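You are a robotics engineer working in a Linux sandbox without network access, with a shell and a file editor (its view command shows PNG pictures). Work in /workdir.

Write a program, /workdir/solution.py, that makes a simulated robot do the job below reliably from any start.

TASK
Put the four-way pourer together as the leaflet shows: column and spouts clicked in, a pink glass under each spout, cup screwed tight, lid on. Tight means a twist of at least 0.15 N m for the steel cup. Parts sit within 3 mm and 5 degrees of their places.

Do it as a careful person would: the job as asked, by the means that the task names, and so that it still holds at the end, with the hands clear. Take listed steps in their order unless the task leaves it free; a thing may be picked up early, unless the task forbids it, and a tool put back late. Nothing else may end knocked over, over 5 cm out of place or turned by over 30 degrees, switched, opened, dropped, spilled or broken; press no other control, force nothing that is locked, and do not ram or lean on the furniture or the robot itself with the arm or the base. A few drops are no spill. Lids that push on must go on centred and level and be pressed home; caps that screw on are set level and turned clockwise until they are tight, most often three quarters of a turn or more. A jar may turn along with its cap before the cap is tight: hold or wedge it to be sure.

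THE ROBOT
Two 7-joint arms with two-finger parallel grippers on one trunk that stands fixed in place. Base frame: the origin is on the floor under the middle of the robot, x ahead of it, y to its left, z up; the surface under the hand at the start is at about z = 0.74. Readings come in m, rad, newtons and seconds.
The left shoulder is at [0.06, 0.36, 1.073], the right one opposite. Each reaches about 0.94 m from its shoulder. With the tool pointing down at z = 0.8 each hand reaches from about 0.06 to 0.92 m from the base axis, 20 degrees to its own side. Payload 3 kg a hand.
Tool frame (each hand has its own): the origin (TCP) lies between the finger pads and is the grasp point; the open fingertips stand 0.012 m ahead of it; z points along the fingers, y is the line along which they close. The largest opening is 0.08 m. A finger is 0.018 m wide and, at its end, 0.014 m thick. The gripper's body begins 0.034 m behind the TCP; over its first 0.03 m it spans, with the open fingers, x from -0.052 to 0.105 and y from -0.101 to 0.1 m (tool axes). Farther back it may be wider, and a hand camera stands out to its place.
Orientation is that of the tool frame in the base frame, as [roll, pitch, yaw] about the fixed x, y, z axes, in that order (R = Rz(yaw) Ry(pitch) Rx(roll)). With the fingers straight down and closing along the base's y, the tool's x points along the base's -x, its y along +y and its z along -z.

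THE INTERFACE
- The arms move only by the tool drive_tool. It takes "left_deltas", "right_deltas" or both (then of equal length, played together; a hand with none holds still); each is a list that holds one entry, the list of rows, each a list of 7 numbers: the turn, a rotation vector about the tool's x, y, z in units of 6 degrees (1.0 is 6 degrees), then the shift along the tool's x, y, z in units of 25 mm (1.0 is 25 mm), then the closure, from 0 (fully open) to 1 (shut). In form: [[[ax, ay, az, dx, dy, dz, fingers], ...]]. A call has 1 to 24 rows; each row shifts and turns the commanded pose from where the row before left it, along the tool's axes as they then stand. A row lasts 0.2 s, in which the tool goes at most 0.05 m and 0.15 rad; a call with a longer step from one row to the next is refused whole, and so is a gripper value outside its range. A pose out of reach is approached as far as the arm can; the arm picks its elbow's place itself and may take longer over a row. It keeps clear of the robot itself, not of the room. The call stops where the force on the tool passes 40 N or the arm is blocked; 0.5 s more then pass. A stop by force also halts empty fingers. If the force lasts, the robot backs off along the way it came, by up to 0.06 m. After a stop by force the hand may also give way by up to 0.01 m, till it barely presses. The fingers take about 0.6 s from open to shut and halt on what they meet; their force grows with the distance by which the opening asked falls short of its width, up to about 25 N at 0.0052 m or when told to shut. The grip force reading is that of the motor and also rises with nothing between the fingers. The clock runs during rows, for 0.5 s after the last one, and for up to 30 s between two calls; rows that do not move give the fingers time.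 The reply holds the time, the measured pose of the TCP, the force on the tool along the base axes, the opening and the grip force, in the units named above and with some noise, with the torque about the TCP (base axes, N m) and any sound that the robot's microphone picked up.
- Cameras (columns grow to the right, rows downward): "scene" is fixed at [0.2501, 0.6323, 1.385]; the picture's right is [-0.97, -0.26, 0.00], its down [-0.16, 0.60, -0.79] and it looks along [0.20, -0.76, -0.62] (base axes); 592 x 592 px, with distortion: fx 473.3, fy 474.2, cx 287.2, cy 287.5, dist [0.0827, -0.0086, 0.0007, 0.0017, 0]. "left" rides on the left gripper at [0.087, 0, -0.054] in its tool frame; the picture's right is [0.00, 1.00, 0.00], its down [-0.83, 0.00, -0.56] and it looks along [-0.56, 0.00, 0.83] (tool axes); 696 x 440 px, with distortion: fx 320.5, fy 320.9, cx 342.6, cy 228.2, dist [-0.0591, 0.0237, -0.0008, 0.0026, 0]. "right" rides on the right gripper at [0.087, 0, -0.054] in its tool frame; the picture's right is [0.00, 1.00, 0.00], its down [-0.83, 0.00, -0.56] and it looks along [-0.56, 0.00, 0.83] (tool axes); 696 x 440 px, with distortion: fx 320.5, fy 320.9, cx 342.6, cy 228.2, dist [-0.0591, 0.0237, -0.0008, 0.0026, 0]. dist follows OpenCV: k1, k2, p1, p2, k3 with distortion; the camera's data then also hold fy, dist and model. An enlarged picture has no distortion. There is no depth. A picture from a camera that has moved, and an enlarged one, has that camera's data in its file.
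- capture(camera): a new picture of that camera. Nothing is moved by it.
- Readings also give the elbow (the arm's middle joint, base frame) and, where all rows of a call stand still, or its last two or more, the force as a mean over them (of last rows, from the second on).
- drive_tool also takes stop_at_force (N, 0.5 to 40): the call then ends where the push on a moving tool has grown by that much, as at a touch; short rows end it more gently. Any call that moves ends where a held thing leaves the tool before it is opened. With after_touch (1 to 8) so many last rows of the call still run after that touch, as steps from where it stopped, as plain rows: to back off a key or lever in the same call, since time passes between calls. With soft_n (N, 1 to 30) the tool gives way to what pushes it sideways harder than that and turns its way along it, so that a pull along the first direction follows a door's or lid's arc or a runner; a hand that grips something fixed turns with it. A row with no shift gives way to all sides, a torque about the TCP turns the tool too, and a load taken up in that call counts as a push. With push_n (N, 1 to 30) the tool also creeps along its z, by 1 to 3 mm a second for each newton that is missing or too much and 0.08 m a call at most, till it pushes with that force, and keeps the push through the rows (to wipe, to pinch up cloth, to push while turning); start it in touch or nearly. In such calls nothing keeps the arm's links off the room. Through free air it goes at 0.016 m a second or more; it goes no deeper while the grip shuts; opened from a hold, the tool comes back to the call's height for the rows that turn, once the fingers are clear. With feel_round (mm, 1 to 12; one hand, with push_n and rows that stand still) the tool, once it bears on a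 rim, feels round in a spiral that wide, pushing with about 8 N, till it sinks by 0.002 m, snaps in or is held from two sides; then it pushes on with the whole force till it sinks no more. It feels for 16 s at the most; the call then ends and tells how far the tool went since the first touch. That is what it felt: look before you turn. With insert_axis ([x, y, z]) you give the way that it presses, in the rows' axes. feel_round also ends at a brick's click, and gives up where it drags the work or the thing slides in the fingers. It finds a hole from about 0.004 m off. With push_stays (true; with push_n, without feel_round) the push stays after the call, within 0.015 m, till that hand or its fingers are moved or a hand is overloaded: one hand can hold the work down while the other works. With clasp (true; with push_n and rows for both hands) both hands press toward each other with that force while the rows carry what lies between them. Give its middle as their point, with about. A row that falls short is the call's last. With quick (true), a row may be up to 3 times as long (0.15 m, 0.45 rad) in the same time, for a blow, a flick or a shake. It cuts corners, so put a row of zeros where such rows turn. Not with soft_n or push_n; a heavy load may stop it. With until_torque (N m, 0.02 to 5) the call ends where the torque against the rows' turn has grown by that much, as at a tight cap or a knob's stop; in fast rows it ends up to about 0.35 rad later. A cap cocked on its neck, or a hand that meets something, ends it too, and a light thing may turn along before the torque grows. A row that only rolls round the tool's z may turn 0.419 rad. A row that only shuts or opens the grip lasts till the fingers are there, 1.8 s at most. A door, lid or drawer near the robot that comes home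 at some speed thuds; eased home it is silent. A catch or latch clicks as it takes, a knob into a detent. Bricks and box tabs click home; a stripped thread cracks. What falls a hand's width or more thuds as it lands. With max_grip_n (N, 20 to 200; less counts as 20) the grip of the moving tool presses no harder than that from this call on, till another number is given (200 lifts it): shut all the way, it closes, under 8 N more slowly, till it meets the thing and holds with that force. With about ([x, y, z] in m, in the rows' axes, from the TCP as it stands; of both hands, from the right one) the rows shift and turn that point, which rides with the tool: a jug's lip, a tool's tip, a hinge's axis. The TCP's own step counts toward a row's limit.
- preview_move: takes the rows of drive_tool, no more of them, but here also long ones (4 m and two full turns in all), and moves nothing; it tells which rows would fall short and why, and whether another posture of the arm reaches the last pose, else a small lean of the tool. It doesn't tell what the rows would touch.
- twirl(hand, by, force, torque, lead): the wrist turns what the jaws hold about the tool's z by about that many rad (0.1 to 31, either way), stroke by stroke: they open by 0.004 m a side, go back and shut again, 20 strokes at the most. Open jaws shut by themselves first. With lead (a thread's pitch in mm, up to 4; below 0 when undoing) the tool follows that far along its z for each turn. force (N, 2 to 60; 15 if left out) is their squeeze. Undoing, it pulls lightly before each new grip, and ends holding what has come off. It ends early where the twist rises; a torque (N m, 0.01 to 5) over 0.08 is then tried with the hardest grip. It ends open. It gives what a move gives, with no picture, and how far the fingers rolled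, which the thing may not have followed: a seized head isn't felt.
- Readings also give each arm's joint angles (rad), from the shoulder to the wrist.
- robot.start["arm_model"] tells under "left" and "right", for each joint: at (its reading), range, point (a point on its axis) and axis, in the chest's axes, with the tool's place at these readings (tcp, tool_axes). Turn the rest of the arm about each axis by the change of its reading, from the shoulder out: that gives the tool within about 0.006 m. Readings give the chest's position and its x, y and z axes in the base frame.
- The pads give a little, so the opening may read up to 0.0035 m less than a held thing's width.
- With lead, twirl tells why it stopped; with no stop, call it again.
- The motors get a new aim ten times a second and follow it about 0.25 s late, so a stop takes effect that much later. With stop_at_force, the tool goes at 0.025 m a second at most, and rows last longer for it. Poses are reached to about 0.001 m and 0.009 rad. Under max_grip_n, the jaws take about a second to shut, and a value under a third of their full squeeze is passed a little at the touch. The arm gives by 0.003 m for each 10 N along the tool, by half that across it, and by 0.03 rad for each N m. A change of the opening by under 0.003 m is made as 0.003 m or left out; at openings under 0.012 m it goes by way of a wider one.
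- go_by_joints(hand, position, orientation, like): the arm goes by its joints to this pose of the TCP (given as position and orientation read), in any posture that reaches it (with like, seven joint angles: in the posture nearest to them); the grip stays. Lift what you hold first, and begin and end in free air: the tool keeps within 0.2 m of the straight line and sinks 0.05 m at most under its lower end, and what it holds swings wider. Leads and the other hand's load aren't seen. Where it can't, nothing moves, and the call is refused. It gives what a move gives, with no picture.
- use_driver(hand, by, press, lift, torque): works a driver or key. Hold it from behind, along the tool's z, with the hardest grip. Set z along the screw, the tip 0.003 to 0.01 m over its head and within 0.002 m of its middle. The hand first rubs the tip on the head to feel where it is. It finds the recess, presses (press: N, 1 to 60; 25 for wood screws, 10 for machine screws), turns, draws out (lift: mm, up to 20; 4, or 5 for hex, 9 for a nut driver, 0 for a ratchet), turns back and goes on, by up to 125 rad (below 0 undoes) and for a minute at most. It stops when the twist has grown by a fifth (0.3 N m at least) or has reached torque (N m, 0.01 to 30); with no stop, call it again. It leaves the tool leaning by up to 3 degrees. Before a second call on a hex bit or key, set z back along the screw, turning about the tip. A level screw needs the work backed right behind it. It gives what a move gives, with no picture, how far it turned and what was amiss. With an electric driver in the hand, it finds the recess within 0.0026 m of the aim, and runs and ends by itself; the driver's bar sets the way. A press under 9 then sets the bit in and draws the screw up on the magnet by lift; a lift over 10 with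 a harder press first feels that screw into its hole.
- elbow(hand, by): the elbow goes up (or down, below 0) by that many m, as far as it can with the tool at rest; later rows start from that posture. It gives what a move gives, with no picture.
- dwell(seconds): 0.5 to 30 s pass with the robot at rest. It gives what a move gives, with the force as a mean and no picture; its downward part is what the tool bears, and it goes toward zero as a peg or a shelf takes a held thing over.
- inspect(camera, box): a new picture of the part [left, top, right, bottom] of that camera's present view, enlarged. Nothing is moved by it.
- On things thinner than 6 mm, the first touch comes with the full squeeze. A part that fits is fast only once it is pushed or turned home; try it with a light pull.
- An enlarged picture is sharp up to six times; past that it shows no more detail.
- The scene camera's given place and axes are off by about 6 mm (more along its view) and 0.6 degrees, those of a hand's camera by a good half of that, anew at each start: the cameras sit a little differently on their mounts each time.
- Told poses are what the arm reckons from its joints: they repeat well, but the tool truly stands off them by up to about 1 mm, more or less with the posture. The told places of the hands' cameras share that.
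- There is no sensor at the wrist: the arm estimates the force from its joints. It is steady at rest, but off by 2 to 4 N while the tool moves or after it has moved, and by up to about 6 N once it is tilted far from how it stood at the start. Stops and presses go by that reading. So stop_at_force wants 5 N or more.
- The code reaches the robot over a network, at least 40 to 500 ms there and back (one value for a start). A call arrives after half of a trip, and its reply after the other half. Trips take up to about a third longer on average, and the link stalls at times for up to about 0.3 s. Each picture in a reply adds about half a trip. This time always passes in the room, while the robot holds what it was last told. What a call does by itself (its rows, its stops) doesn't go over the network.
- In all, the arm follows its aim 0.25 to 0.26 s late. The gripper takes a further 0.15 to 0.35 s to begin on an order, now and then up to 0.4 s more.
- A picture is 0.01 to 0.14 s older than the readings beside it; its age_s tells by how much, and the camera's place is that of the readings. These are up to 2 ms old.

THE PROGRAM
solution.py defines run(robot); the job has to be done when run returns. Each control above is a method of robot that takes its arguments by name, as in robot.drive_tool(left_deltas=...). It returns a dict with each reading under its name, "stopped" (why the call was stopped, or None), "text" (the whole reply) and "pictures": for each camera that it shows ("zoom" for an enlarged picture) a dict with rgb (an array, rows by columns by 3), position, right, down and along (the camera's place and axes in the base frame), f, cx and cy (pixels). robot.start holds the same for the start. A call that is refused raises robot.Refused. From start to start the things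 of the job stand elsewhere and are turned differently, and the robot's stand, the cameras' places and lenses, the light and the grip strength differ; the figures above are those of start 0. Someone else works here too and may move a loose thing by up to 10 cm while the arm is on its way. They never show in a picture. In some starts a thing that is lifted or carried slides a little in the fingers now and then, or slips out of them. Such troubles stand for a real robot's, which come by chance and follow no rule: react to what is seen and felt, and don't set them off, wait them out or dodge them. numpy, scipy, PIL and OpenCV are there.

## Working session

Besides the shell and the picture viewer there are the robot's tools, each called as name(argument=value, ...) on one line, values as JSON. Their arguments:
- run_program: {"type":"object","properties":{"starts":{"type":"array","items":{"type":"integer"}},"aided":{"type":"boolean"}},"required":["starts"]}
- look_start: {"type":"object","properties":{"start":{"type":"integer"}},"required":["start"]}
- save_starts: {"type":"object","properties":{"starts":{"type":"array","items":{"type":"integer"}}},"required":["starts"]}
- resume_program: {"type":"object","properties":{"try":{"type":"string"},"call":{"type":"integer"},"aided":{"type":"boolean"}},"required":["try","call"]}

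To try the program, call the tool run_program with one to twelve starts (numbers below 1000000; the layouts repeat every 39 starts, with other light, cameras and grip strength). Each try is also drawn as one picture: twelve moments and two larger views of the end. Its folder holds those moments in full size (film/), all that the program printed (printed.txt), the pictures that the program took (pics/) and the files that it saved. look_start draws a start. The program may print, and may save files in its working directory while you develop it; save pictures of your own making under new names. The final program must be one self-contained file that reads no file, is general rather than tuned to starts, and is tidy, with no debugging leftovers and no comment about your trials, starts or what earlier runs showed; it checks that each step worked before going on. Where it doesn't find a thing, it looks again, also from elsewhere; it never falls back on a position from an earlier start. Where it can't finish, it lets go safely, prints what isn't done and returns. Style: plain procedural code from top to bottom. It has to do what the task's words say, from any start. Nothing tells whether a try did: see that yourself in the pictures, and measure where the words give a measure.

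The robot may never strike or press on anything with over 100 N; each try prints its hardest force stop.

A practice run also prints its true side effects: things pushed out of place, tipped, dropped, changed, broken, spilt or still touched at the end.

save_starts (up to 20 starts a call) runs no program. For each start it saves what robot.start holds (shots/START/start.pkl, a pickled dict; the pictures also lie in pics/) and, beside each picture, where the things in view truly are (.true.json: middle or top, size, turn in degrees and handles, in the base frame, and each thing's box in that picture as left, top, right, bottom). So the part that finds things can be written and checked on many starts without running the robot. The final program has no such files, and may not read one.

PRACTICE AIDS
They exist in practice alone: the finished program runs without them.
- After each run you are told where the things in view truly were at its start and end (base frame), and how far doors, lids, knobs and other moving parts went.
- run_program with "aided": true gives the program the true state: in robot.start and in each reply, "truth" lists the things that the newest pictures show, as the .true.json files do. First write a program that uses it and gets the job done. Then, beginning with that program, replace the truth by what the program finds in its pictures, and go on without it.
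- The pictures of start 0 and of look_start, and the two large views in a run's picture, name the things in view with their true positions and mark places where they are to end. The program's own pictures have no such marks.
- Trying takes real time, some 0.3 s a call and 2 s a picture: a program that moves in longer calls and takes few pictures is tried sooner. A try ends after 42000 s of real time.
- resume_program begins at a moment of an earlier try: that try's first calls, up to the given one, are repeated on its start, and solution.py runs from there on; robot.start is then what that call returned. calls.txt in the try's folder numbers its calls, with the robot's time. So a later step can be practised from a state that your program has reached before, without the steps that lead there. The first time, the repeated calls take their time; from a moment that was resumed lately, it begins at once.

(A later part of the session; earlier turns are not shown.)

```bash
cd /workdir/dev && cat src/00_head.py src/10_frames.py src/20_shapes.py src/25_things.py
```

```text
"""Put the four-way pourer together: column, four pink glasses, cross piece, steel cup, four spouts, lid.

The hands' cameras are first calibrated on the pourer's foot and on the rack, the block in which the column stands.
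The parts are found by laying their shapes on the edges in the pictures. Each carry is then planned from what is
known, and checked by eye, by feel and by ear. A part that has slipped or moved is looked for again.

All that is known is kept in one dict, job. Poses are 4 x 4 matrices, in the base frame unless said otherwise.
"""
import cv2
import numpy as np
from numpy.linalg import inv, norm
from scipy.ndimage import gaussian_filter1d, maximum_filter, maximum_filter1d
from scipy.optimize import least_squares
from scipy.spatial.transform import Rotation

MM = 0.001
HANDS = ("left", "right")
TABLE_TOP = 0.74
FULL_OPENING = 80 * MM
MOST_TROUBLES = 10
MOST_CARRIES = 80


# ---------------------------------------------------------------- frames

def frame(position=(0, 0, 0), axes=None):
    pose = np.eye(4)
    pose[:3, 3] = position
    if axes is not None:
        pose[:3, :3] = axes
    return pose


def turn(axis, degrees):
    return frame(axes=Rotation.from_euler(axis, degrees, degrees=True).as_matrix())


def shift(x=0.0, y=0.0, z=0.0):
    return frame((x, y, z))


def apply(pose, points):
    return points @ pose[:3, :3].T + pose[:3, 3]


def unit(vectors):
    return vectors / (norm(vectors, axis=-1, keepdims=True) + 1e-12)


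def nudged(pose, step):
    """The pose turned about its own origin by step[:3] and shifted by step[3:] (base axes)."""
    return frame(pose[:3, 3] + step[3:], Rotation.from_rotvec(step[:3]).as_matrix() @ pose[:3, :3])


def step_between(start, end):
    """The step that nudged() needs to get from start to end."""
    twist = Rotation.from_matrix(end[:3, :3] @ start[:3, :3].T).as_rotvec()
    return np.r_[twist, end[:3, 3] - start[:3, 3]]


def differ(first, second):
    """Whether two poses are farther apart than a measurement may be off."""
    change = step_between(first, second)
    return norm(change[3:]) > 4 * MM or norm(change[:3]) > 0.08


def tilt_of(pose):
    return np.degrees(np.arccos(np.clip(pose[2, 2], -1, 1)))


def is_lying(pose):
    return 20 < tilt_of(pose) < 160


def heading_of(vector):
    return np.degrees(np.arctan2(vector[1], vector[0]))


def levelled(pose):
    return shift(*pose[:3, 3]) @ turn("z", heading_of(pose[:3, 0]))


def apart(first, second):
    """Level distance between two poses."""
    return norm(first[:2, 3] - second[:2, 3])


# ---------------------------------------------------------------- shapes (given in mm)
# A shape has solids, which hide things and are in the way, and wires, the edges that it shows.

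CORNERS = [(1, 1), (-1, 1), (-1, -1), (1, -1)]
SIDES = [(1, 0), (0, 1), (-1, 0), (0, -1)]


def box(half_x, half_y, bottom, top, x=0, y=0):
    return {"low": MM * np.array([x - half_x, y - half_y, bottom]),
            "high": MM * np.array([x + half_x, y + half_y, top])}


def cone(bottom, top, bottom_radius, top_radius):
    widest = max(bottom_radius, top_radius)
    return dict(box(widest, widest, bottom, top), radii=MM * np.array([bottom_radius, top_radius]))


def hull_of(solid, grow=0.0):
    """Points round the bottom and the top of a solid, grown by so much."""
    low, high = solid["low"] - grow, solid["high"] + grow
    if "radii" not in solid:
        return np.array(np.meshgrid(*zip(low, high))).reshape(3, -1).T
    return np.array([(radius * np.cos(angle), radius * np.sin(angle), z) for angle in np.arange(16) * np.pi / 8
                     for radius, z in zip(solid["radii"] + grow, (low[2], high[2]))])


def line(*corners):
    return [MM * np.array(corners, float)]


def ring(radius, z, x=0, y=0):
    angles = np.linspace(0, 2 * np.pi, 97)
    return line(*[(x + radius * np.cos(a), y + radius * np.sin(a), z) for a in angles])


def rings(radius, z, places):
    return [ring(radius, z, x, y)[0] for x, y in places]


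def oblong(half_x, half_y, z, x=0, y=0):
    return line(*[(x + a * half_x, y + b * half_y, z) for a, b in CORNERS + CORNERS[:1]])


def uprights(half_x, half_y, bottom, top, x=0, y=0):
    return [line((x + a * half_x, y + b * half_y, bottom), (x + a * half_x, y + b * half_y, top))[0]
            for a, b in CORNERS]


def cross_wires(z):
    corners = [(a * c + b * s, b * c - a * s, z) for c, s in SIDES for a, b in [(13, 13), (74, 13), (74, -13)]]
    return line(*corners, corners[0])


def shape(solids, wires, spacing, clear=False):
    """Sample the wires every so many mm, with the way that they run there."""
    points, ways = [], []
    for wire in wires:
        legs = np.diff(wire, axis=0)
        run_up = np.r_[0, np.cumsum(norm(legs, axis=1))]
        count = max(2, int(run_up[-1] / (spacing * MM)))
        at = (np.arange(count) + 0.5) / count * run_up[-1]
        leg = np.searchsorted(run_up, at) - 1
        points.append(wire[leg] + unit(legs[leg]) * (at - run_up[leg])[:, None])
        ways.append(unit(legs[leg]))
    low = np.min([solid["low"] for solid in solids], axis=0)
    high = np.max([solid["high"] for solid in solids], axis=0)
    return {"solids": solids, "points": np.vstack(points), "ways": np.vstack(ways), "clear": clear,
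            "spacing": spacing * MM, "middle": (low + high) / 2, "radius": norm(high - low) / 2}


def outline(form, eye):
    """The wires' samples together with the flanks of the round solids, as seen from the eye."""
    points, ways = [form["points"]], [form["ways"]]
    for solid in form["solids"]:
        if "radii" not in solid:
            continue
        bottom, top = solid["low"][2], solid["high"][2]
        at_eye = solid["radii"][0] + np.diff(solid["radii"])[0] * (eye[2] - bottom) / (top - bottom)
        if abs(at_eye) >= norm(eye[:2]):
            continue
        count = max(1, int((top - bottom) / form["spacing"]))
        for side in (-1, 1):
            angle = np.arctan2(eye[1], eye[0]) + side * np.arccos(at_eye / norm(eye[:2]))
            ends = np.c_[np.outer(solid["radii"], [np.cos(angle), np.sin(angle)]), [bottom, top]]
            points.append(ends[0] + np.outer((np.arange(count) + 0.5) / count, ends[1] - ends[0]))
            ways.append(np.tile(unit(ends[1] - ends[0]), (count, 1)))
    return np.vstack(points), np.vstack(ways)


def finger_shape(width):
    """The two fingers at an opening (m), in the tool frame."""
    half = width / MM / 2
    steps = [(9, 0, 14.5, -6.5, 11), (10, 8, 20, -13, -6.5), (10.5, 11, 27, -40, -13)]
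    return shape([box(x, (outer - inner) / 2, low, high, y=side * (half + (inner + outer) / 2))
                  for x, inner, outer, low, high in steps for side in (-1, 1)], ring(1, 0), 1)


OUTLETS = [(60 * a, 60 * b) for a, b in SIDES]
RACK_HOLES = [(-35, 46 * k) for k in (-1.5, -0.5, 0.5, 1.5)]
WALLS = [box(700, 100, -700, 1200, y=-558), box(100, 700, -700, 1200, x=458)]  # at the table's right and far edges
SHAPES = {
    "table": shape([box(350, 450, -30, 0)] + WALLS, oblong(349.5, 449.5, 0), 10),
    "leaflet": shape([box(148.5, 210, -60, 0, x=148.5)],
                     oblong(148.5, 210, 0, x=148.5) + oblong(43.2, 202, 0, x=138.7) + oblong(131, 67, 0, x=138.7)
                     + oblong(34, 34, 0, x=45.5, y=-134), 8),
    "rack": shape([box(60, 85, 0, 26)], oblong(60, 85, 26) + oblong(60, 85, 0) + rings(5.4, 26, RACK_HOLES), 2.5),
    "foot": shape([box(90, 90, 0, 22), box(17, 17, 22, 42)],
                  oblong(90, 90, 22) + oblong(17, 17, 42) + oblong(10.45, 10.45, 42) + rings(21.25, 22, OUTLETS), 2.5),
    "column": shape([box(10, 10, 0, 20), box(12, 12, 20, 88), box(8, 8, 88, 98), cone(98, 111, 3.8, 3.8)],
                    oblong(10, 10, 1.5) + uprights(10, 10, 1.5, 20) + oblong(12, 12, 20) + uprights(12, 12, 20, 88)
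                    + oblong(12, 12, 88) + uprights(8, 8, 88, 97.8) + oblong(8, 8, 97.8), 1.5),
    "cross": shape([box(74, 13, 0, 12), box(13, 74, 0, 12)],
                   cross_wires(12) + cross_wires(0.3) + oblong(8.5, 8.5, 12) + rings(5, 12, OUTLETS), 2),
    "glass": shape([cone(0, 64, 18.55, 22.8)], ring(22.7, 64) + ring(21.3, 64), 2, clear=True),
    "cup": shape([cone(0, 14, 18, 18), cone(14, 32, 18, 28), cone(32, 70, 28, 28)],
                 ring(18, 0) + ring(18, 14) + ring(27.95, 70) + ring(24.9, 70), 2),
    "spout": shape([cone(0, 3, 3, 4.5), cone(3, 19, 4.5, 4.5), cone(19, 34.5, 8.9, 8.9), cone(34.5, 36, 8.9, 7.4)],
                   ring(3, 0) + ring(8.9, 19) + ring(8.9, 34.5) + ring(7.4, 36), 1),
    "lid": shape([cone(0, 8, 24, 24), cone(8, 11.3, 29, 29), cone(11.3, 27.5, 8, 8)],
                 ring(28.9, 8) + ring(28.9, 11.3) + ring(8, 11.3) + ring(7.8, 27.5), 2),
}
SHAPES["spare"] = SHAPES["glass"]  # a clear glass, which is no part of the pourer
GLASS_SIDE_WIRES = ring(22.85, 64) + ring(18.7, 2.2) + ring(19.2, 9.5)
SIDE_SHAPES = dict(SHAPES, glass=shape(SHAPES["glass"]["solids"], GLASS_SIDE_WIRES, 2))


# ---------------------------------------------------------------- the things on the table

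WANTED = {"column": 1, "glass": 4, "cross": 1, "cup": 1, "spout": 4, "lid": 1}  # the parts, in the leaflet's order
FURNITURE = ("table", "leaflet", "rack")
ROUND = ("glass", "cup", "spout", "lid")
BULK = {"spout": 2, "cup": 2, "column": 1}  # the bulkiest solid of a shape, where that isn't the first
FASTENED = {"column": 1.7, "cup": 5.7, "spout": 2, "lid": 4}  # how proud (mm) these stand till they are fastened


def new_thing(kind, pose, home=None):
    """A thing's home is "foot" once it is built into the pourer, and "rack" while it stands in the rack."""
    return {"kind": kind, "pose": pose, "home": home, "hand": None, "balks": 0}


def form_of(thing):
    """A thing's shape with the edges that it shows: a held or fallen one shows its bottom too."""
    return (SIDE_SHAPES if thing["hand"] or tilt_of(thing["pose"]) > 20 else SHAPES)[thing["kind"]]


def points_of(thing):
    return apply(thing["pose"], outline(SHAPES[thing["kind"]], np.ones(3))[0])


def middle_of(thing):
    return apply(thing["pose"], SHAPES[thing["kind"]]["middle"])


def core_of(thing):
    """The middle of a thing's bulkiest solid."""
    solid = SHAPES[thing["kind"]]["solids"][BULK.get(thing["kind"], 0)]
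    return apply(thing["pose"], (solid["low"] + solid["high"]) / 2)


def resting(kind, tilt):
    """How a thing lies at a tilt on a level top, with its middle over the origin."""
    pose = turn("y", tilt)
    if kind in FURNITURE:
        return pose
    lowest = min(apply(pose, hull_of(solid))[:, 2].min() for solid in SHAPES[kind]["solids"])
    return shift(-apply(pose, SHAPES[kind]["middle"])[0], 0, -lowest) @ pose


def of_kind(things, kind):
    return [thing for thing in things if thing["kind"] == kind]


def screens_of(things):
    return [(SHAPES[thing["kind"]], thing["pose"]) for thing in things if thing["kind"] != "table"]


def the(job, kind):
    return of_kind(job["things"], kind)[0]


def held_by(job, *hands):
    return [thing for thing in job["things"] if thing["hand"] in hands]


def obstacles(job, *left_out):
    """The things that no hand holds, but for those left out."""
    return [thing for thing in job["things"] if not thing["hand"] and all(thing is not t for t in left_out)]


def missing(job, kind):
    return WANTED[kind] - len(of_kind(job["things"], kind))


def still_to_do(job):
    """The kinds of part that aren't all built in yet, in the leaflet's order."""
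    built = [thing["kind"] for thing in job["things"] if thing["home"] == "foot"]
    return [kind for kind, count in WANTED.items() if built.count(kind) < count]


def move_pourer(job, change):
    """Correct where the foot and all that is built on it are thought to be."""
    for thing in job["things"]:
        if "foot" in (thing["kind"], thing["home"]):
            thing["pose"] = change @ thing["pose"]


def lose(job, thing, how):
    """Strike a part off the list, so that it is looked for again."""
    job["things"] = [other for other in job["things"] if other is not thing]
    raise RuntimeError("the %s %s" % (thing["kind"], how))
```

```bash
cd /workdir/dev && cat src/30_arms.py src/35_moves.py
```

```text
# ---------------------------------------------------------------- reach and clearance

DOWN = turn("y", 180)
WAITING = {"left": shift(0.26, 0.62, 1.0) @ turn("z", 45) @ DOWN, "right": shift(0.31, -0.38, 1.15) @ DOWN}
REST_POSTURE = np.array([0, 0, 0, 2.0, 0, 1.14, -0.785])
LEAST_BEND = np.array([-9, -9, -9, 0.62, -9, -9, -9])  # the elbow is never stretched quite straight
ROOMY = 40 * MM  # more room than this is no better
BERTH = {"leaflet": 8 * MM}  # room to spare round flimsy things


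def arm_chain(job, hand, joints):
    """Tool poses, joint points and joint axes for an array of postures."""
    model = job["robot"].start["arm_model"][hand]
    axes_now = np.tile(np.transpose(job["robot"].start["chest axes"]), (len(joints), 1, 1))
    origin = np.array(job["robot"].start["chest position"])
    points, axes = np.empty((2, len(joints), 7, 3))
    for j, (axis, point) in enumerate(zip(unit(np.array(model["axis"])), np.array(model["point"]))):
        points[:, j], axes[:, j] = axes_now @ point + origin, axes_now @ axis
        skew, angle = np.cross(np.eye(3), axis), (joints[:, j] - model["at"][j])[:, None, None]
        axes_now = axes_now @ (np.eye(3) + np.sin(angle) * skew + (1 - np.cos(angle)) * (skew @ skew))
        origin = points[:, j] - axes_now @ point
    tools = np.tile(np.eye(4), (len(joints), 1, 1))
    tools[:, :3, :3] = axes_now @ np.transpose(model["tool_axes"])
    tools[:, :3, 3] = axes_now @ np.array(model["tcp"]) + origin
    return tools, points, axes


def solve_arm(job, hand, targets, joints=None):
    """Postures for an array of tool poses, and how far (rad) each keeps from the joints' ends.

    From given joints the arm moves as little as it can, as it does in rows; else it keeps its elbow up.
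    """
    low, high = np.transpose(job["robot"].start["arm_model"][hand]["range"])
    low = np.maximum(low, LEAST_BEND)
    pull = np.zeros(7)
    if joints is None:
        pull = np.array([0.3, 0.03, 0.3, 0.03, 0.06, 0.02, 0.02])
        joints = np.tile(REST_POSTURE, (len(targets), 1))
        _, points, axes = arm_chain(job, hand, joints[:1])
        out = targets[:, :3, 3] - 0.2 * targets[:, :3, 2] - points[0, 0]
        bearing = np.arctan2(out[:, 1], out[:, 0])
        roll = axes[0, 6, 2] * (np.arctan2(-targets[:, 0, 1], targets[:, 1, 1]) - bearing)
        joints[:, 0] = axes[0, 0, 2] * bearing
        joints[:, 6] += (roll - joints[:, 6] + np.pi) % (2 * np.pi) - np.pi
    for round_ in range(30 if pull.any() else 10):
        tools, points, axes = arm_chain(job, hand, joints)
        twist = Rotation.from_matrix(targets[:, :3, :3] @ tools[:, :3, :3].swapaxes(1, 2)).as_rotvec()
        error = np.c_[targets[:, :3, 3] - tools[:, :3, 3], 0.3 * twist][..., None]
        rates = np.concatenate([np.cross(axes, tools[:, None, :3, 3] - points), 0.3 * axes], axis=2)
        drift = pull * (REST_POSTURE - joints) + 0.5 * (pull > 0) * (np.clip(joints, low + 0.3, high - 0.3) - joints)
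        drift = drift[..., None] * (round_ < 26)
        step = (rates @ np.linalg.solve(rates.swapaxes(1, 2) @ rates + 1e-4 * np.eye(6),
                                        error - rates.swapaxes(1, 2) @ drift) + drift)[..., 0]
        joints = np.clip(joints + step / np.maximum(1, np.abs(step).max(axis=1, keepdims=True) / 0.3), low, high)
    spare = np.minimum(joints - low, high - joints).min(axis=1)
    return joints, np.where(np.abs(error).max(axis=(1, 2)) < 1 * MM, spare, -1.0)


def hand_balls(width):
    """Balls (x, y, z, radius) that cover the hand at an opening (m), in the tool frame."""
    half = width / MM / 2
    balls = [(x, side * (half + y), z, 4) for side in (-1, 1) for x in (-5, 5) for y in (4, 10.5) for z in (8, 0)]
    balls += [(x, side * (half + y), z, 6) for side in (-1, 1) for x in (-5, 5)
              for y, z in ((12, -9), (17, -18), (21, -27))]
    balls += [(x, y, -45, 11) for x in (-11, 11) for y in np.linspace(-92, 92, 15)]
    balls += [(0, y, z, radius) for y in np.linspace(-80, 80, 7) for z, radius in ((-65, 26), (-92, 30))]
    balls += [(-47, y, -52, 7.5) for y in (-13, 0, 13)] + [(-42, y, z, 13) for y in (-8, 8) for z in (-68, -86)]
    balls += [(92, 0, -74, 23), (65, 0, -88, 12), (45, 0, -96, 12), (-42, 42, -135, 30), (-42, -42, -135, 30)]
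    balls += [(0, 0, z, 48) for z in (-140, -175, -210, -245)]
    return MM * np.array(balls)


def place_balls(tools, balls):
    centres = balls[:, :3] @ tools[:, :3, :3].swapaxes(1, 2) + tools[:, None, :3, 3]
    return np.dstack([centres, np.broadcast_to(balls[:, 3], centres.shape[:2])])


def arm_balls(job, hand, joints):
    """Balls that cover elbow, forearm and wrist in an array of postures."""
    _, points, axes = arm_chain(job, hand, joints)
    elbow, wrist = points[:, 3], points[:, 5]
    back = axes[:, 4] * np.sign(((elbow - wrist) * axes[:, 4]).sum(axis=1, keepdims=True))
    inward = axes[:, 5] * (1 if hand == "right" else -1)
    balls = [(elbow + 0.05 * axes[:, 3], 0.065), (elbow - 0.05 * axes[:, 3], 0.065), (wrist, 0.06),
             (wrist + 0.075 * inward, 0.06), (wrist + 0.1 * back + 0.08 * inward, 0.045),
             (wrist + 0.2 * back + 0.02 * inward, 0.065), (wrist + 0.3 * back, 0.065)]
    return np.stack([np.c_[centre, np.full(len(joints), radius)] for centre, radius in balls], axis=1)


def pedestal_balls(job):
    """Balls that cover both shoulders and the links under them."""
    shoulders = [arm_chain(job, hand, REST_POSTURE[None])[1][0, 1] for hand in HANDS]
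    return np.array([np.r_[shoulder - [0, 0, depth], radius] for shoulder in shoulders
                     for depth, radius in ((0, 0.11), (0.13, 0.07), (0.25, 0.08))])


def riding_balls(job, hand):
    """Balls that cover the hand as it is now, with what it holds."""
    balls = [hand_balls(job["reading"][hand + "_width"])]
    for thing in held_by(job, hand):
        points = outline(SHAPES[thing["kind"]], np.ones(3))[0][::5]
        balls.append(np.c_[apply(thing["in_hand"], points), np.full(len(points), 5 * MM)])
    return np.vstack(balls)


def gaps(balls, things):
    """For each solid of the things and each set of balls, the least distance between them, up to ROOMY."""
    balls = np.ascontiguousarray(np.moveaxis(balls, -1, 0), np.float32)
    low, high = (balls[:3] - balls[3]).min(axis=2).T, (balls[:3] + balls[3]).max(axis=2).T
    found = [np.full(len(low), ROOMY)]
    for thing in things:
        form, middle, back = SHAPES[thing["kind"]], middle_of(thing), np.float32(inv(thing["pose"]))
        near = norm(np.clip(middle, low, high) - middle, axis=1) < form["radius"] + ROOMY
        x, y, z = np.tensordot(back[:3, :3], balls[:3, near], 1) + back[:3, 3, None, None]
        for solid in form["solids"] if near.any() else []:
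            ends = np.float32([solid["low"], solid["high"]]).T
            out = [np.maximum(first - at, at - last) for at, (first, last) in zip((x, y, z), ends)]
            if "radii" in solid:
                out[:2] = [np.sqrt(x * x + y * y) - np.interp(z, ends[2], solid["radii"])]
            gap = (np.sqrt(sum(np.maximum(part, 0) ** 2 for part in out)) - balls[3, near]).min(axis=1)
            found.append(found[0].copy())
            found[-1][near] = np.minimum(gap - BERTH.get(thing["kind"], 0), ROOMY)
    return np.array(found)


def other_hand(hand):
    return "left" if hand == "right" else "right"


def joints_of(job, hand):
    return np.array(job["reading"][hand + "_joint angles"])


def arm_clearance(job, hand, joints, balls, things, other_waits=False):
    """For each posture, the room round the arm and the balls that ride on its tool."""
    other = other_hand(hand)
    parked = job["waiting"][other] if other_waits else joints_of(job, other)[None]
    theirs = np.r_[arm_balls(job, other, parked)[0], job["pedestals"],
                   place_balls(arm_chain(job, other, parked)[0], hand_balls(0.0)[::-3])[0]]
    arm = arm_balls(job, hand, joints) + [0, 0, 0, 10 * MM]
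    ours = np.concatenate([place_balls(arm_chain(job, hand, joints)[0], balls), arm], axis=1)
    large = ours[:, ours[0, :, 3] > 20 * MM, None]
    between = norm(large[..., :3] - theirs[:, :3], axis=-1) - large[..., 3] - theirs[:, 3]
    return np.minimum(gaps(ours, things).min(axis=0), between.min(axis=(1, 2)) - 30 * MM)


def crowding(room):
    return 8 * MM / np.maximum(room, MM) - 8 * MM / ROOMY


def rate_poses(job, hand, tools, width, things, room, rise=0.0):
    """A cost for each tool pose; infinite where the arm can't get there from above with that much room.

    Poses like those at which something has gone wrong cost more, and are given up at the third time.
    """
    costs = np.full(len(tools), np.inf)
    balls = hand_balls(width)
    able = np.flatnonzero(gaps(place_balls(tools, balls), things).min(axis=0) >= room)
    if len(able):
        lifted = [shift(z=z) @ tools[able] for z in np.unique(rise * np.array([0, 0.2, 0.5, 1]))]
        by_hand = gaps(np.hstack([place_balls(poses, balls) for poses in lifted]), things)
        above, spare_above = solve_arm(job, hand, lifted[-1])
        joints, spare = solve_arm(job, hand, lifted[0], above)
        spare = np.minimum(spare, spare_above)
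        by_arm = np.min([arm_clearance(job, hand, q, balls[-4:], things, True) for q in (joints, above)], axis=0)
        cost = crowding(by_hand).sum(axis=0) + crowding(by_arm) + 0.15 / np.maximum(spare, 0.01) \
            + 0.1 * (joints[:, [0, 2, 4]] ** 2).sum(axis=1) + 0.05 * np.abs(joints[:, 6] - joints_of(job, hand)[6])
        costs[able] = np.where((spare > 0.04) & (by_hand.min(axis=0) >= room) & (by_arm >= 10 * MM), cost, np.inf)
    failures = sum((norm(tools[:, :3, :3] - tried[:3, :3], axis=(1, 2)) < 0.7)
                   & (norm(tools[:, :2, 3] - tried[:2, 3], axis=1) < 0.03) for tried in job["ill_tried"])
    unhindered = norm(tools[:, :2, 3] - WAITING[other_hand(hand)][:2, 3], axis=1) > 0.22
    return np.where(unhindered & (failures < 3), costs + 12 * failures, np.inf)


# ---------------------------------------------------------------- moving

ROW_TURN, ROW_SHIFT = np.radians(6), 25 * MM
SAG = 65 * MM
CROSSING = {"left": shift(0.45, 0.20, 1.10) @ DOWN, "right": shift(0.45, -0.24, 1.10) @ DOWN}  # for detours


def tool_pose(job, hand):
    reading = job["reading"]
    return frame(reading[hand + "_position"], Rotation.from_euler("xyz", reading[hand + "_orientation"]).as_matrix())


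def take_reading(job, hand, reply):
    """Keep a reply's readings, carry a held thing along, and notice if it has gone."""
    job["reading"] = reply
    job["snapped"] |= "snap" in reply.get("heard", "")
    job["aim"][hand] = tool_pose(job, hand)
    for thing in held_by(job, *HANDS):
        thing["pose"] = tool_pose(job, thing["hand"]) @ thing["in_hand"]
        if reply[thing["hand"] + "_width"] < 4 * MM or "left the tool" in (reply["stopped"] or ""):
            lose(job, thing, "slipped out of the fingers")
    return reply


def play(job, hand, rows, **options):
    rows = [[float(value) for value in row] + [job["closure"][hand]] for row in rows]
    return take_reading(job, hand, job["robot"].drive_tool(**{hand + "_deltas": [rows]}, **options))


def drive(job, hand, target, stride=35 * MM, touch=None):
    """Go straight to a pose. With touch (N) the move may end early on something: then True is returned."""
    start = job["aim"][hand]
    whole = step_between(start, target)
    count = max(1, int(np.ceil(max(norm(whole[3:]) / stride, norm(whole[:3]) / 0.12))))
    poses = [nudged(start, whole * i / count) for i in range(count)]
    rows = [np.r_[whole[:3] @ pose[:3, :3] / ROW_TURN, whole[3:] @ pose[:3, :3] / ROW_SHIFT] / count for pose in poses]
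    for first in range(0, count, 24):
        reply = play(job, hand, rows[first:first + 24], **({"stop_at_force": touch} if touch else {}))
        if reply["stopped"] and touch:
            return True
        if reply["stopped"]:
            raise RuntimeError("the %s arm was stopped: %s" % (hand, reply["stopped"]))
    short = step_between(tool_pose(job, hand), target)
    if norm(short[3:]) > 12 * MM or norm(short[:3]) > 0.1:
        raise RuntimeError("the %s arm fell short of its aim" % hand)
    job["aim"][hand] = target
    return False


def set_fingers(job, hand, width):
    """Drive the fingers to an opening (m) and return the one that they reach."""
    aim, closure = job["aim"][hand], float(np.clip(1 - width / FULL_OPENING, 0, 1))
    if closure != job["closure"][hand]:
        job["closure"][hand] = closure
        if not play(job, hand, [np.zeros(6)])["stopped"]:
            job["aim"][hand] = aim
    return job["reading"][hand + "_width"]


def swing(job, hand, target, joints):
    orientation = Rotation.from_matrix(target[:3, :3]).as_euler("xyz")
    reply = take_reading(job, hand, job["robot"].go_by_joints(
        hand=hand, position=target[:3, 3].tolist(), orientation=orientation.tolist(), like=joints.tolist()))
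    if reply["stopped"]:
        raise RuntimeError("the %s arm was stopped: %s" % (hand, reply["stopped"]))


def align(job, hand, target):
    """Go to a pose near by. By the joints the arm gets there more exactly than by rows."""
    joints, spare = solve_arm(job, hand, target[None], joints_of(job, hand)[None])
    if spare[0] < 0:
        raise RuntimeError("the %s arm can't reach its aim" % hand)
    swing(job, hand, target, joints[0])


def routes(job, hand, target):
    """Clear ways to a pose, best first: how far to rise, then the pose over the target and its posture.

    By the joints the tool may sag, so an empty hand crosses well above the tallest part if it can.
    """
    rises = np.arange(0, 0.29, 0.04)
    lifts = np.array([shift(z=z) for z in rises])
    balls, things = riding_balls(job, hand), obstacles(job)
    ups, up_spare = solve_arm(job, hand, lifts @ job["aim"][hand], np.tile(joints_of(job, hand), (len(lifts), 1)))
    final = solve_arm(job, hand, target[None])[0]
    downs, down_spare = solve_arm(job, hand, lifts @ target, np.tile(final, (len(lifts), 1)))
    up_room, down_room = [arm_clearance(job, hand, joints, balls, things) for joints in (ups, downs)]
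    up_good = np.logical_and.accumulate((up_spare >= 0) & (up_room >= min(up_room[0], 4 * MM) - 2 * MM))
    down_good = np.logical_and.accumulate((down_spare > 0.02) & (down_room >= min(down_room[0], 4 * MM) - 2 * MM))
    tops = [points_of(thing)[:, 2].max() for thing in things if thing["kind"] not in FURNITURE]
    cruise = max(tops) + SAG if tops and not held_by(job, hand) else 0
    efforts = np.add.outer(*[25 * rises + 50 * np.maximum(cruise - end[2, 3] - rises, 0)
                             for end in (job["aim"][hand], target)])
    found, ramp = [], np.linspace(-3 * MM, 60 * MM, 25)
    for up, down in sorted(np.argwhere(np.outer(up_good, down_good)).tolist(), key=lambda pair: efforts[tuple(pair)]):
        if found and efforts[up, down] > min(found)[0]:
            break
        room = arm_clearance(job, hand, np.linspace(ups[up], downs[down], 25), balls, things)
        if (room > np.minimum(8 * MM, np.minimum(up_room[up_good].max() + ramp,
                                                 down_room[down_good].max() + ramp[::-1]))).all():
            found.append((efforts[up, down] + 0.3 * (ROOMY - room.min()) / MM, up, down))
    return [(lifts[up], lifts[down] @ target, downs[down]) for _, up, down in sorted(found)]


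def travel(job, hand, target, detour=True):
    """Bring the tool to a pose through free air: up, across by the joints, and down."""
    if not differ(job["aim"][hand], target):
        return
    if detour:
        job["bound_for"] = target
    for lift, over, joints in routes(job, hand, target)[:1]:
        if lift[2, 3] > 0:
            drive(job, hand, lift @ job["aim"][hand])
        try:
            swing(job, hand, over, joints)
        except job["robot"].Refused as refusal:
            log("refused", refusal)
            break
        if over[2, 3] > target[2, 3] + MM:
            drive(job, hand, target)
        return
    if not detour:
        raise RuntimeError("the %s arm finds no clear way" % hand)
    log("detour")
    halfway = (joints_of(job, hand) + solve_arm(job, hand, target[None])[0][0]) / 2
    posture = solve_arm(job, hand, CROSSING[hand][None])[0]
    posture[0, 6] = halfway[6]
    travel(job, hand, arm_chain(job, hand, posture)[0][0], detour=False)
    travel(job, hand, target, detour=False)


def call_up(job, hand):
    """Make room for a hand: the other one goes to its waiting place."""
    travel(job, other_hand(hand), WAITING[other_hand(hand)])
```

```bash
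cd /workdir/dev && cat src/60_plan.py src/70_handle.py src/80_job.py
```

```text
# ---------------------------------------------------------------- planning the carries

LYING_TILT = {"column": 90, "glass": 86, "cup": 73, "spout": 91}
# An upside-down part can't be turned over in one grip: it is let go at such a tilt, and tips on from there.
TIPPING_TILTS = {"cup": [90], "spout": [112], "lid": [80, 142]}
HOVER = 60 * MM  # the hand comes to a part, and leaves it, from so far above
SPREAD = 12 * MM  # and with the fingers so much wider than the part
CARRY_COST = 3


def grip_spots(kind, lean):
    """Where to hold a part with the tool leaning so far from its top: x, z and the width there (mm), and a cost."""
    slant, aside = abs(lean), 7.5 * np.sign(lean) * (20 < abs(lean) < 160)
    if slant > 105:
        return {"glass": [(0, 35 - slant / 8, 40, 0)],
                "cup": [(0, 6, 36, 0)],
                "spout": [(aside, 19.5, 18, 0)],
                "lid": [(0.6 * aside, 7, 58, 0)]}[kind]
    return {"column": [(aside, 80, 24, 0)],
            "glass": [(0, 54 - slant / 8, 44.5, 0)],
            "cross": [(x, 15.5 + slant / 20, 26, cost) for x, cost in ((28, 0), (-28, 0.5), (44, 2)) if slant <= 30],
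            "cup": [(0, np.interp(slant, [0, 45, 60, 105], [43, 55, 56, 47]), 56, 0)],
            "spout": [(aside, 35.5 if slant <= 60 else 28, 18, 0)],
            "lid": [(0, 25.5 + slant / 20, 15.5, 0)] if slant <= 45 else []}[kind]


def grips_for(thing):
    """The ways to hold a part: the tool's pose in the part's frame, the width between the fingers, and a cost."""
    slants = [0, 10, 20, 30, 45, 60, 75, 90, 105] + ([120, 135, 160, 180] if tilt_of(thing["pose"]) > 120 else [])
    return [{"tool": shift(x * MM, 0, z * MM) @ turn("y", lean) @ DOWN, "width": width * MM, "rough": False,
             "cost": cost + abs(lean) / 40}
            for lean in np.unique(np.outer([-1, 1], slants)) for x, z, width, cost in grip_spots(thing["kind"], lean)]


def rough_grips(thing):
    """Grips from above that close any way round, to fetch a part that lies in a tight spot."""
    corners = apply(thing["pose"], np.vstack([hull_of(solid) for solid in SHAPES[thing["kind"]]["solids"]]))
    grips, points, core = [], np.linspace(corners[::2], corners[1::2], 12).reshape(-1, 3), core_of(thing)
    skews = {"spout": range(0, 180, 5), "cup": range(-20, 21, 10)}.get(thing["kind"], (0, 90))
    for heading in heading_of(thing["pose"][:, 2]) + np.add.outer((0, 180), skews).ravel():
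        for aside, lean in ((0, 0), (-2.5, 0), (2.5, 0), (-5, 0), (5, 0), (0, -20), (0, 20), (0, -35), (0, 35)):
            tool = shift(*core) @ turn("z", heading) @ turn("y", lean) @ shift(aside * MM, 0, 6.7 * MM) @ DOWN
            local = apply(inv(tool), points)
            span = local[np.abs(local[:, 0]) < 13 * MM, 1]
            if len(span) and 10 * MM < np.ptp(span) < FULL_OPENING - 8 * MM:
                grips.append({"tool": inv(thing["pose"]) @ tool @ shift(y=(span.min() + span.max()) / 2),
                              "width": 4 * MM * round(np.ptp(span) / MM / 4), "rough": True,
                              "cost": 8 + abs(aside) / 2 + abs(lean) / 10})
    return grips


def alike(kind, pose):
    """The poses in which a part looks just the same and has its y level, or nearly so for a thick one that lies."""
    if not is_lying(pose):
        return np.array([pose @ turn("z", angle) for angle in np.arange(0, 360, 22.5 if kind in ROUND else 90)])
    angle = heading_of(pose[2, :2])
    angle = angle if kind in ROUND else 90 * round(angle / 90)
    rolls = (0, -16, 16) if kind in ("cup", "glass") else (0,)
    return np.array([pose @ turn("z", angle + half + roll) for half in (0, 180) for roll in rolls])


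def rate_holds(job, hand, thing, places, grips):
    """For each place and grip: the least cost of holding the thing there, and its pose for that."""
    things, form = obstacles(job, thing), SHAPES[thing["kind"]]
    options = [alike(thing["kind"], place["pose"]) for place in places]
    holds = [(i, j, pose) for i, place in enumerate(places) for j, grip in enumerate(grips)
             if 180 - tilt_of(grip["tool"]) <= place["lean"] and not (grip["rough"] and place["home"])
             for pose in options[i] if pose[2] @ grip["tool"][:, 2] < -0.4]
    costs, poses = np.full((len(places), len(grips)), np.inf), np.zeros((len(places), len(grips), 4, 4))
    for width in {grips[j]["width"] for _, j, _ in holds}:
        some = [hold for hold in holds if grips[hold[1]]["width"] == width]
        tools = np.array([pose @ grips[j]["tool"] for _, j, pose in some])
        middles = np.array([apply(pose, form["middle"]) for _, _, pose in some])
        rated = rate_poses(job, hand, tools, width + SPREAD, things, 0.5 * MM, HOVER) \
            + 3 * out_of_sight(job, hand, shift(z=HOVER / 2) @ tools, middles, things) + 12 * np.abs(tools[:, 2, 1])
        for (i, j, pose), cost in zip(some, rated):
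            if cost < costs[i, j]:
                costs[i, j], poses[i, j] = cost, pose
    return costs, poses


def plan_carry(job, thing, grips, goals, stops=()):
    """The first carry of the cheapest way to one of the goals, with new grips at the stops; None if there is none."""
    if not goals:
        return None
    places = [dict(thing, lean=180)] + list(goals) + list(stops)
    if thing["hand"]:
        grips = grips + [{"tool": inv(thing["in_hand"]), "width": thing["width"], "rough": False, "cost": 0}]
    ways, costs, poses = [], [], []
    for hand in HANDS:
        taking, taken = rate_holds(job, hand, thing, places[:1], grips)
        if thing["hand"]:
            taking[0] = [0 if hand == thing["hand"] and grip is grips[-1] else np.inf for grip in grips]
        useful = np.flatnonzero(np.isfinite(taking[0]) | bool(stops))
        putting, put = rate_holds(job, hand, thing, places[1:], [grips[j] for j in useful])
        ways += [(hand, grips[j]) for j in useful]
        costs.append(np.r_[taking[:, useful], putting] + [(grips[j]["cost"] + CARRY_COST) / 2 for j in useful])
        poses.append(np.r_[taken[:, useful], put])
    costs, poses = np.hstack(costs), np.hstack(poses)
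    carries = (costs[:, None] + costs[None]).min(axis=2, initial=np.inf)
    to_go = np.full(len(places), np.inf)
    to_go[1:1 + len(goals)] = 0
    for _ in range(3):
        to_go[1:] = np.minimum(to_go, (carries + to_go).min(axis=1))[1:]
    best = (carries[0] + to_go).argmin()
    if np.isinf(carries[0, best] + to_go[best]):
        return None
    way = (costs[0] + costs[best]).argmin()
    return {"cost": carries[0, best] + to_go[best], "thing": thing, "hand": ways[way][0], "grip": ways[way][1],
            "from": poses[0, way], "to": dict(places[best], pose=poses[best, way])}


def best_grips(job, thing, grips):
    """Of the grips, the few by which either hand takes a thing most easily."""
    best = []
    for hand in HANDS:
        costs = rate_holds(job, hand, thing, [dict(thing, lean=180)], grips)[0][0] + [grip["cost"] for grip in grips]
        best += [grips[j] for j in np.argsort(costs)[:3] if np.isfinite(costs[j])]
    return best


def plan_move(job, thing):
    """The next carry that gets a part to its seat, if that is due, or else stands it ready."""
    kind, grips = thing["kind"], grips_for(thing)
    if kind in TIPPING_TILTS and tilt_of(thing["origin"] if thing["hand"] else thing["pose"]) > 125:
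        plans = (plan_carry(job, thing, grips, table_places(job, thing, tilt)) for tilt in TIPPING_TILTS[kind])
        return next(filter(None, plans), None)
    ready = rack_places(job, kind, thing) or table_places(job, thing, 0)
    goals = seats_for(job, kind, thing) or ready
    plan = plan_carry(job, thing, grips, goals)
    if plan and plan["cost"] < (16 if kind == "spout" else 10):
        return plan
    if is_lying(thing["pose"]) and not thing["hand"]:
        grips += best_grips(job, thing, rough_grips(thing))
    lying = table_places(job, thing, LYING_TILT[kind]) if kind in LYING_TILT else []
    return plan_carry(job, thing, grips, goals, lying if goals is ready else lying + ready)


def plan_aside(job, thing):
    """A carry that takes a part to the rack or, resting as it did, to a roomy spot elsewhere."""
    pose = thing["origin"] if thing["hand"] else thing["pose"]
    places = rack_places(job, thing["kind"], thing) if thing["hand"] else []
    if tilt_of(pose) > 20 or thing["kind"] not in RACKED:
        on_table = table_places(job, thing, round(tilt_of(pose)))
        places += [place for place in on_table if apart(place["pose"], pose) > 0.1]
    return plan_carry(job, thing, grips_for(thing), places)


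def choose_carry(job):
    """What to carry next.

    Lying parts are stood up early, while the pourer is low enough to reach them. A held part that has balked twice
    is put down to be gripped anew. If no part that is due can be carried, one that is in the way is cleared off.
    """
    due, held = still_to_do(job)[0], held_by(job, *HANDS)
    loose = [thing for thing in job["things"] if thing["kind"] in WANTED and thing["home"] != "foot"]
    lying = [thing for thing in loose if tilt_of(thing["pose"]) > 20 and due != "column"]
    for thing in held or sorted(lying, key=lambda t: apart(t["pose"], the(job, "foot")["pose"])) + of_kind(loose, due):
        plan = held and thing["balks"] > 1 and plan_aside(job, thing) or plan_move(job, thing)
        if not plan and (held or tilt_of(thing["pose"]) > 20):
            plan = plan_aside(job, thing)
        if plan:
            return plan
    for thing in [thing for thing in loose if not held and not thing["home"]]:
        without = dict(job, things=obstacles(job, thing))
        if any(plan_move(without, other) for other in of_kind(loose, due) if other is not thing):
            plan = plan_aside(job, thing)
            if plan:
                return plan
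    if held:
        raise RuntimeError("there is no way to put the %s down" % held[0]["kind"])
    lose(job, of_kind(loose, due)[0], "can't be taken where it seems to be")


# ---------------------------------------------------------------- handling the parts

LOOK_HEIGHT = 41 * MM
# A part that gets this near (mm) to the bottom of its place has found the way in.
ENTERED = {"column": 10, "glass": 4.5, "cross": 5, "cup": 8, "spout": 8, "lid": 4.5}
PUSHES = {"column": (14, 22, 30, 30, 34), "spout": (14, 22, 30, 30, 34), "lid": (22, 30)}  # N, tried in turn
HARDEST_PUSH = 30  # N, the most that the robot pushes with by itself
GIVE = 0.3 * MM  # of the arm, for each N
TIGHT = 0.3  # N m
PITCH = 1.25  # mm
HALF_THREAD = 12  # rad


def balk(thing, why, patience=0):
    """Count a step that has to be planned anew. More of them than the patience bears are a trouble."""
    thing["balks"] += 1
    if thing["balks"] > patience:
        raise RuntimeError("the %s %s" % (thing["kind"], why))


def pick_up(job, plan):
    """Go over a part, make sure that it is still there, grip it and lift it."""
    thing, hand, grip = plan["thing"], plan["hand"], plan["grip"]
    thing.update(pose=plan["from"], home=None)
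    log("PICK", thing["kind"], hand, plan["cost"], "lean", round(180 - tilt_of(grip["tool"])), "tilt", round(180 - tilt_of(thing["pose"] @ grip["tool"])), grip["width"], core_of(thing), "to", plan["to"]["base"]["kind"])
    call_up(job, hand)
    set_fingers(job, hand, FULL_OPENING)
    travel(job, hand, shift(z=HOVER) @ thing["pose"] @ grip["tool"])
    if not examine(job, thing, hand):
        lose(job, thing, "isn't where it was")
    if differ(thing["pose"], plan["from"]):
        balk(thing, "looks different from each side", 2)
        return
    target = thing["pose"] @ grip["tool"]
    set_fingers(job, hand, grip["width"] + SPREAD)
    align(job, hand, shift(z=HOVER / 2) @ target)
    if drive(job, hand, target, touch=12) and differ(job["aim"][hand], target):
        lose(job, thing, "has something in the hand's way")
    slack = grip["width"] - 6 * MM if grip["rough"] else 4 * MM
    if abs(set_fingers(job, hand, 0) + MM - grip["width"]) > slack:
        log("width", job["reading"][hand + "_width"])
        lose(job, thing, "wasn't between the fingers")
    in_hand = inv(tool_pose(job, hand)) @ thing["pose"]
    centred = shift(y=inv(grip["tool"])[1, 3] - in_hand[1, 3]) @ in_hand
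    thing.update(hand=hand, in_hand=centred, width=grip["width"], origin=thing["pose"], balks=0)
    drive(job, hand, shift(z=50 * MM) @ job["aim"][hand], stride=12 * MM)
    log("  lifted", job["reading"][hand + "_width"], job["reading"][hand + "_gripper_force"])


def find_in_hand(job, thing, views):
    """Correct where a thing sits in the fingers, in which it may have slid down, and tell whether it was seen."""
    tool, in_hand = tool_pose(job, thing["hand"]), thing["in_hand"]
    views = [dict(view, screens=view["screens"][:1]) for view in views]
    eye = job["mount"][thing["hand"]][:3, 3] - apply(in_hand, SHAPES[thing["kind"]]["middle"])
    facing, lever = tool @ turn("y", -np.degrees(np.arctan2(eye[2], eye[0]))), tool[:3, :3] @ in_hand[:3, 3]
    narrow = leeway((0.3, 1, 0), (0, 0.3, 1), facing, lever)
    wide = leeway((0.3, 3, 0), (2, 0.3, 10), turn("z", heading_of(tool[:, 1]) - 90), lever)
    for sunk, enough in ((0, GLIMPSED), (25 * MM, SEEN)):
        pose, share = refit(job, dict(thing, pose=shift(z=-sunk) @ thing["pose"]), views, narrow, wide)
        log("  inhand", st(in_hand, inv(tool) @ pose), share, told(job, thing, pose))
        if share > enough:
            thing.update(pose=pose, in_hand=inv(tool) @ pose)
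            return True
    return False


def press(job, hand, force, **options):
    """Push straight down for a while, then ease off. Force beyond the robot's own pushes comes from the arm's give."""
    down = -tool_pose(job, hand)[2, :3]
    play(job, hand, np.zeros((14, 6)), push_n=min(force, HARDEST_PUSH), insert_axis=down.tolist(), **options)
    if force > HARDEST_PUSH and not job["snapped"]:
        log("    before", job["reading"][hand + "_wrist_force"])
        play(job, hand, [np.r_[0, 0, 0, down * (force - HARDEST_PUSH) * GIVE / ROW_SHIFT]])
    log("    force", job["reading"][hand + "_wrist_force"])
    align(job, hand, tool_pose(job, hand))


def screw_tight(job, cup):
    """Turn the held cup down its thread till it is tight. If it jams early, undo it again and return False."""
    hand, rolled = cup["hand"], 0.0
    for _ in range(5):
        reply = take_reading(job, hand, job["robot"].twirl(hand=hand, by=20, force=15, torque=TIGHT, lead=PITCH))
        rolled += reply["fingers rolled"]
        if "torque asked for" in (reply["stopped"] or ""):
            if rolled < HALF_THREAD:
                take_reading(job, hand, job["robot"].twirl(hand=hand, by=-rolled - 1, force=15, lead=-PITCH))
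            return rolled >= HALF_THREAD
    job["troubles"] = MOST_TROUBLES
    lose(job, cup, "doesn't get tight")


def seat(job, thing, goal, place):
    """Lower a held part into its place, feeling for it if need be, fasten it, and tell whether that worked."""
    hand, kind = thing["hand"], thing["kind"]
    entered = goal[2, 3] + ENTERED[kind] * MM
    job["snapped"] = False
    drive(job, hand, shift(z=-10 * MM) @ goal @ inv(thing["in_hand"]), stride=2 * MM, touch=7)
    log("  down", st(goal, thing["pose"]), job["reading"][hand + "_wrist_force"])
    if not place["home"]:
        return True
    if thing["pose"][2, 3] > (goal[2, 3] + 2 * MM if place["home"] == "rack" else entered) and not job["snapped"]:
        press(job, hand, 8, feel_round=4)
        log("  felt", st(goal, thing["pose"]), job["reading"][hand + "_wrist_force"])
    if thing["pose"][2, 3] > entered + 2 * MM * (kind == "lid") and not job["snapped"]:
        return False
    if place["home"] != "foot" or kind not in FASTENED:
        return True
    if kind == "cup":
        return screw_tight(job, thing)
    for force in PUSHES[kind]:
        if not job["snapped"]:
            press(job, hand, force, soft_n=2)
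    log("  pressed", st(goal, thing["pose"]), job["snapped"])
    return job["snapped"] or kind == "lid" and thing["pose"][2, 3] < goal[2, 3] + 2 * MM


def put_down(job, thing, place):
    """Bring a held part over its place, line the two up by eye, seat it, let go and see that it stays."""
    hand, base, spot = thing["hand"], place["base"], inv(place["base"]["pose"]) @ place["pose"]
    log(" PUT", thing["kind"], base["kind"], "tilt", round(180 - tilt_of(place["pose"] @ inv(thing["in_hand"]))), place["pose"][:3, 3])
    in_hand = thing["in_hand"]
    over = shift(z=LOOK_HEIGHT) @ place["pose"] @ inv(in_hand)
    if base["kind"] == "column":  # From right above, the cross hides the column.
        beside = np.array([over @ shift(y=y * MM) for y in (45, -45)])
        over = beside[rate_poses(job, hand, beside, thing["width"], obstacles(job), MM).argmin()]
    call_up(job, hand)
    travel(job, hand, over)
    focus = np.r_[around(points_of(thing), 5 * MM), around(place["pose"][:3, 3], 25 * MM)]
    views = [look(job, hand), look(job, hand, focus)]
    height = place["entry"] + 4 * MM if find_in_hand(job, thing, views) else LOOK_HEIGHT
    if differ(in_hand, thing["in_hand"]):
        balk(thing, "keeps sliding in the fingers", 3)
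        return
    goal = sight(job, base, views) @ spot if place["home"] else place["pose"]
    align(job, hand, shift(z=height) @ goal @ inv(thing["in_hand"]))
    if not seat(job, thing, goal, place):
        balk(thing, "doesn't go into its place")
    thing.update(hand=None, pose=goal, home=place["home"], balks=0)
    set_fingers(job, hand, thing["width"] + SPREAD)
    drive(job, hand, shift(z=HOVER) @ job["aim"][hand], stride=20 * MM)
    if place["home"] == "foot" and thing["kind"] in ("column", "spout", "cup"):  # Their click or twist is proof enough.
        return
    if not examine(job, thing, hand, GLIMPSED) or place["home"] and apart(thing["pose"], goal) > 5 * MM:
        lose(job, thing, "didn't stay where it was put")
    if place["home"] and thing["kind"] != "cross":
        thing["pose"] = base["pose"] @ spot


# ---------------------------------------------------------------- the job

def back_off(job):
    """After a trouble: empty fingers open, and both hands rise clear."""
    job["upset"] = False
    for hand in HANDS:
        if not held_by(job, hand):
            set_fingers(job, hand, job["reading"][hand + "_width"] + SPREAD)
        if tool_pose(job, hand)[2, 3] < TABLE_TOP + 0.24:
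            up = tool_pose(job, hand)[2, :3]
            play(job, hand, 2 * [np.r_[0, 0, 0, up * HOVER / 2 / ROW_SHIFT]], stop_at_force=15)


def retire(job):
    """Put back what is still held, and draw both hands away."""
    for _ in range(3):
        try:
            back_off(job)
            for thing in held_by(job, *HANDS):
                place = {"pose": thing["origin"], "base": the(job, "table"), "entry": 20 * MM, "home": None}
                put_down(job, thing, place)
            if not held_by(job, *HANDS):
                for hand in sorted(HANDS, key=lambda hand: -apart(job["aim"][hand], WAITING[hand])):
                    travel(job, hand, WAITING[hand])
                return
        except (RuntimeError, job["robot"].Refused) as trouble:
            print("Trouble:", trouble)


def new_job(robot):
    job = {"robot": robot, "reading": robot.start, "closure": dict.fromkeys(HANDS, 0.0), "snapped": False,
           "mount": dict.fromkeys(HANDS, CAMERA_MOUNT),
           "optics": {hand: make_view(robot.start["pictures"][hand], None) for hand in HANDS},
           "things": [], "surveyed": False, "foot_known": True,
           "troubles": 0, "upset": False, "bound_for": np.eye(4), "ill_tried": []}
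    job["aim"] = {hand: tool_pose(job, hand) for hand in HANDS}
    job["pedestals"] = pedestal_balls(job)
    job["waiting"] = {hand: solve_arm(job, hand, WAITING[hand][None])[0] for hand in HANDS}
    return job


def run(robot):
    job = new_job(robot)
    for _ in range(MOST_CARRIES):
        if not still_to_do(job) or job["troubles"] > MOST_TROUBLES:
            break
        log(checkpoint(job))
        try:
            if job["upset"]:
                back_off(job)
            if not job["surveyed"]:
                survey(job)
            if not job["foot_known"]:
                find_foot(job)
            if any(missing(job, kind) for kind in WANTED):
                take_stock(job)
            plan = choose_carry(job)
            if not plan["thing"]["hand"]:
                pick_up(job, plan)
            if plan["thing"]["hand"]:
                put_down(job, plan["thing"], plan["to"])
        except (RuntimeError, robot.Refused) as trouble:
            print("Trouble:", trouble)
            log("TROUBLE", trouble)
            job["ill_tried"].append(job["bound_for"])
            job.update(troubles=job["troubles"] + 1, upset=True)
    retire(job)
    print("Not done, still to be fitted: " + ", ".join(still_to_do(job)) if still_to_do(job) else "The pourer is done.")
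```

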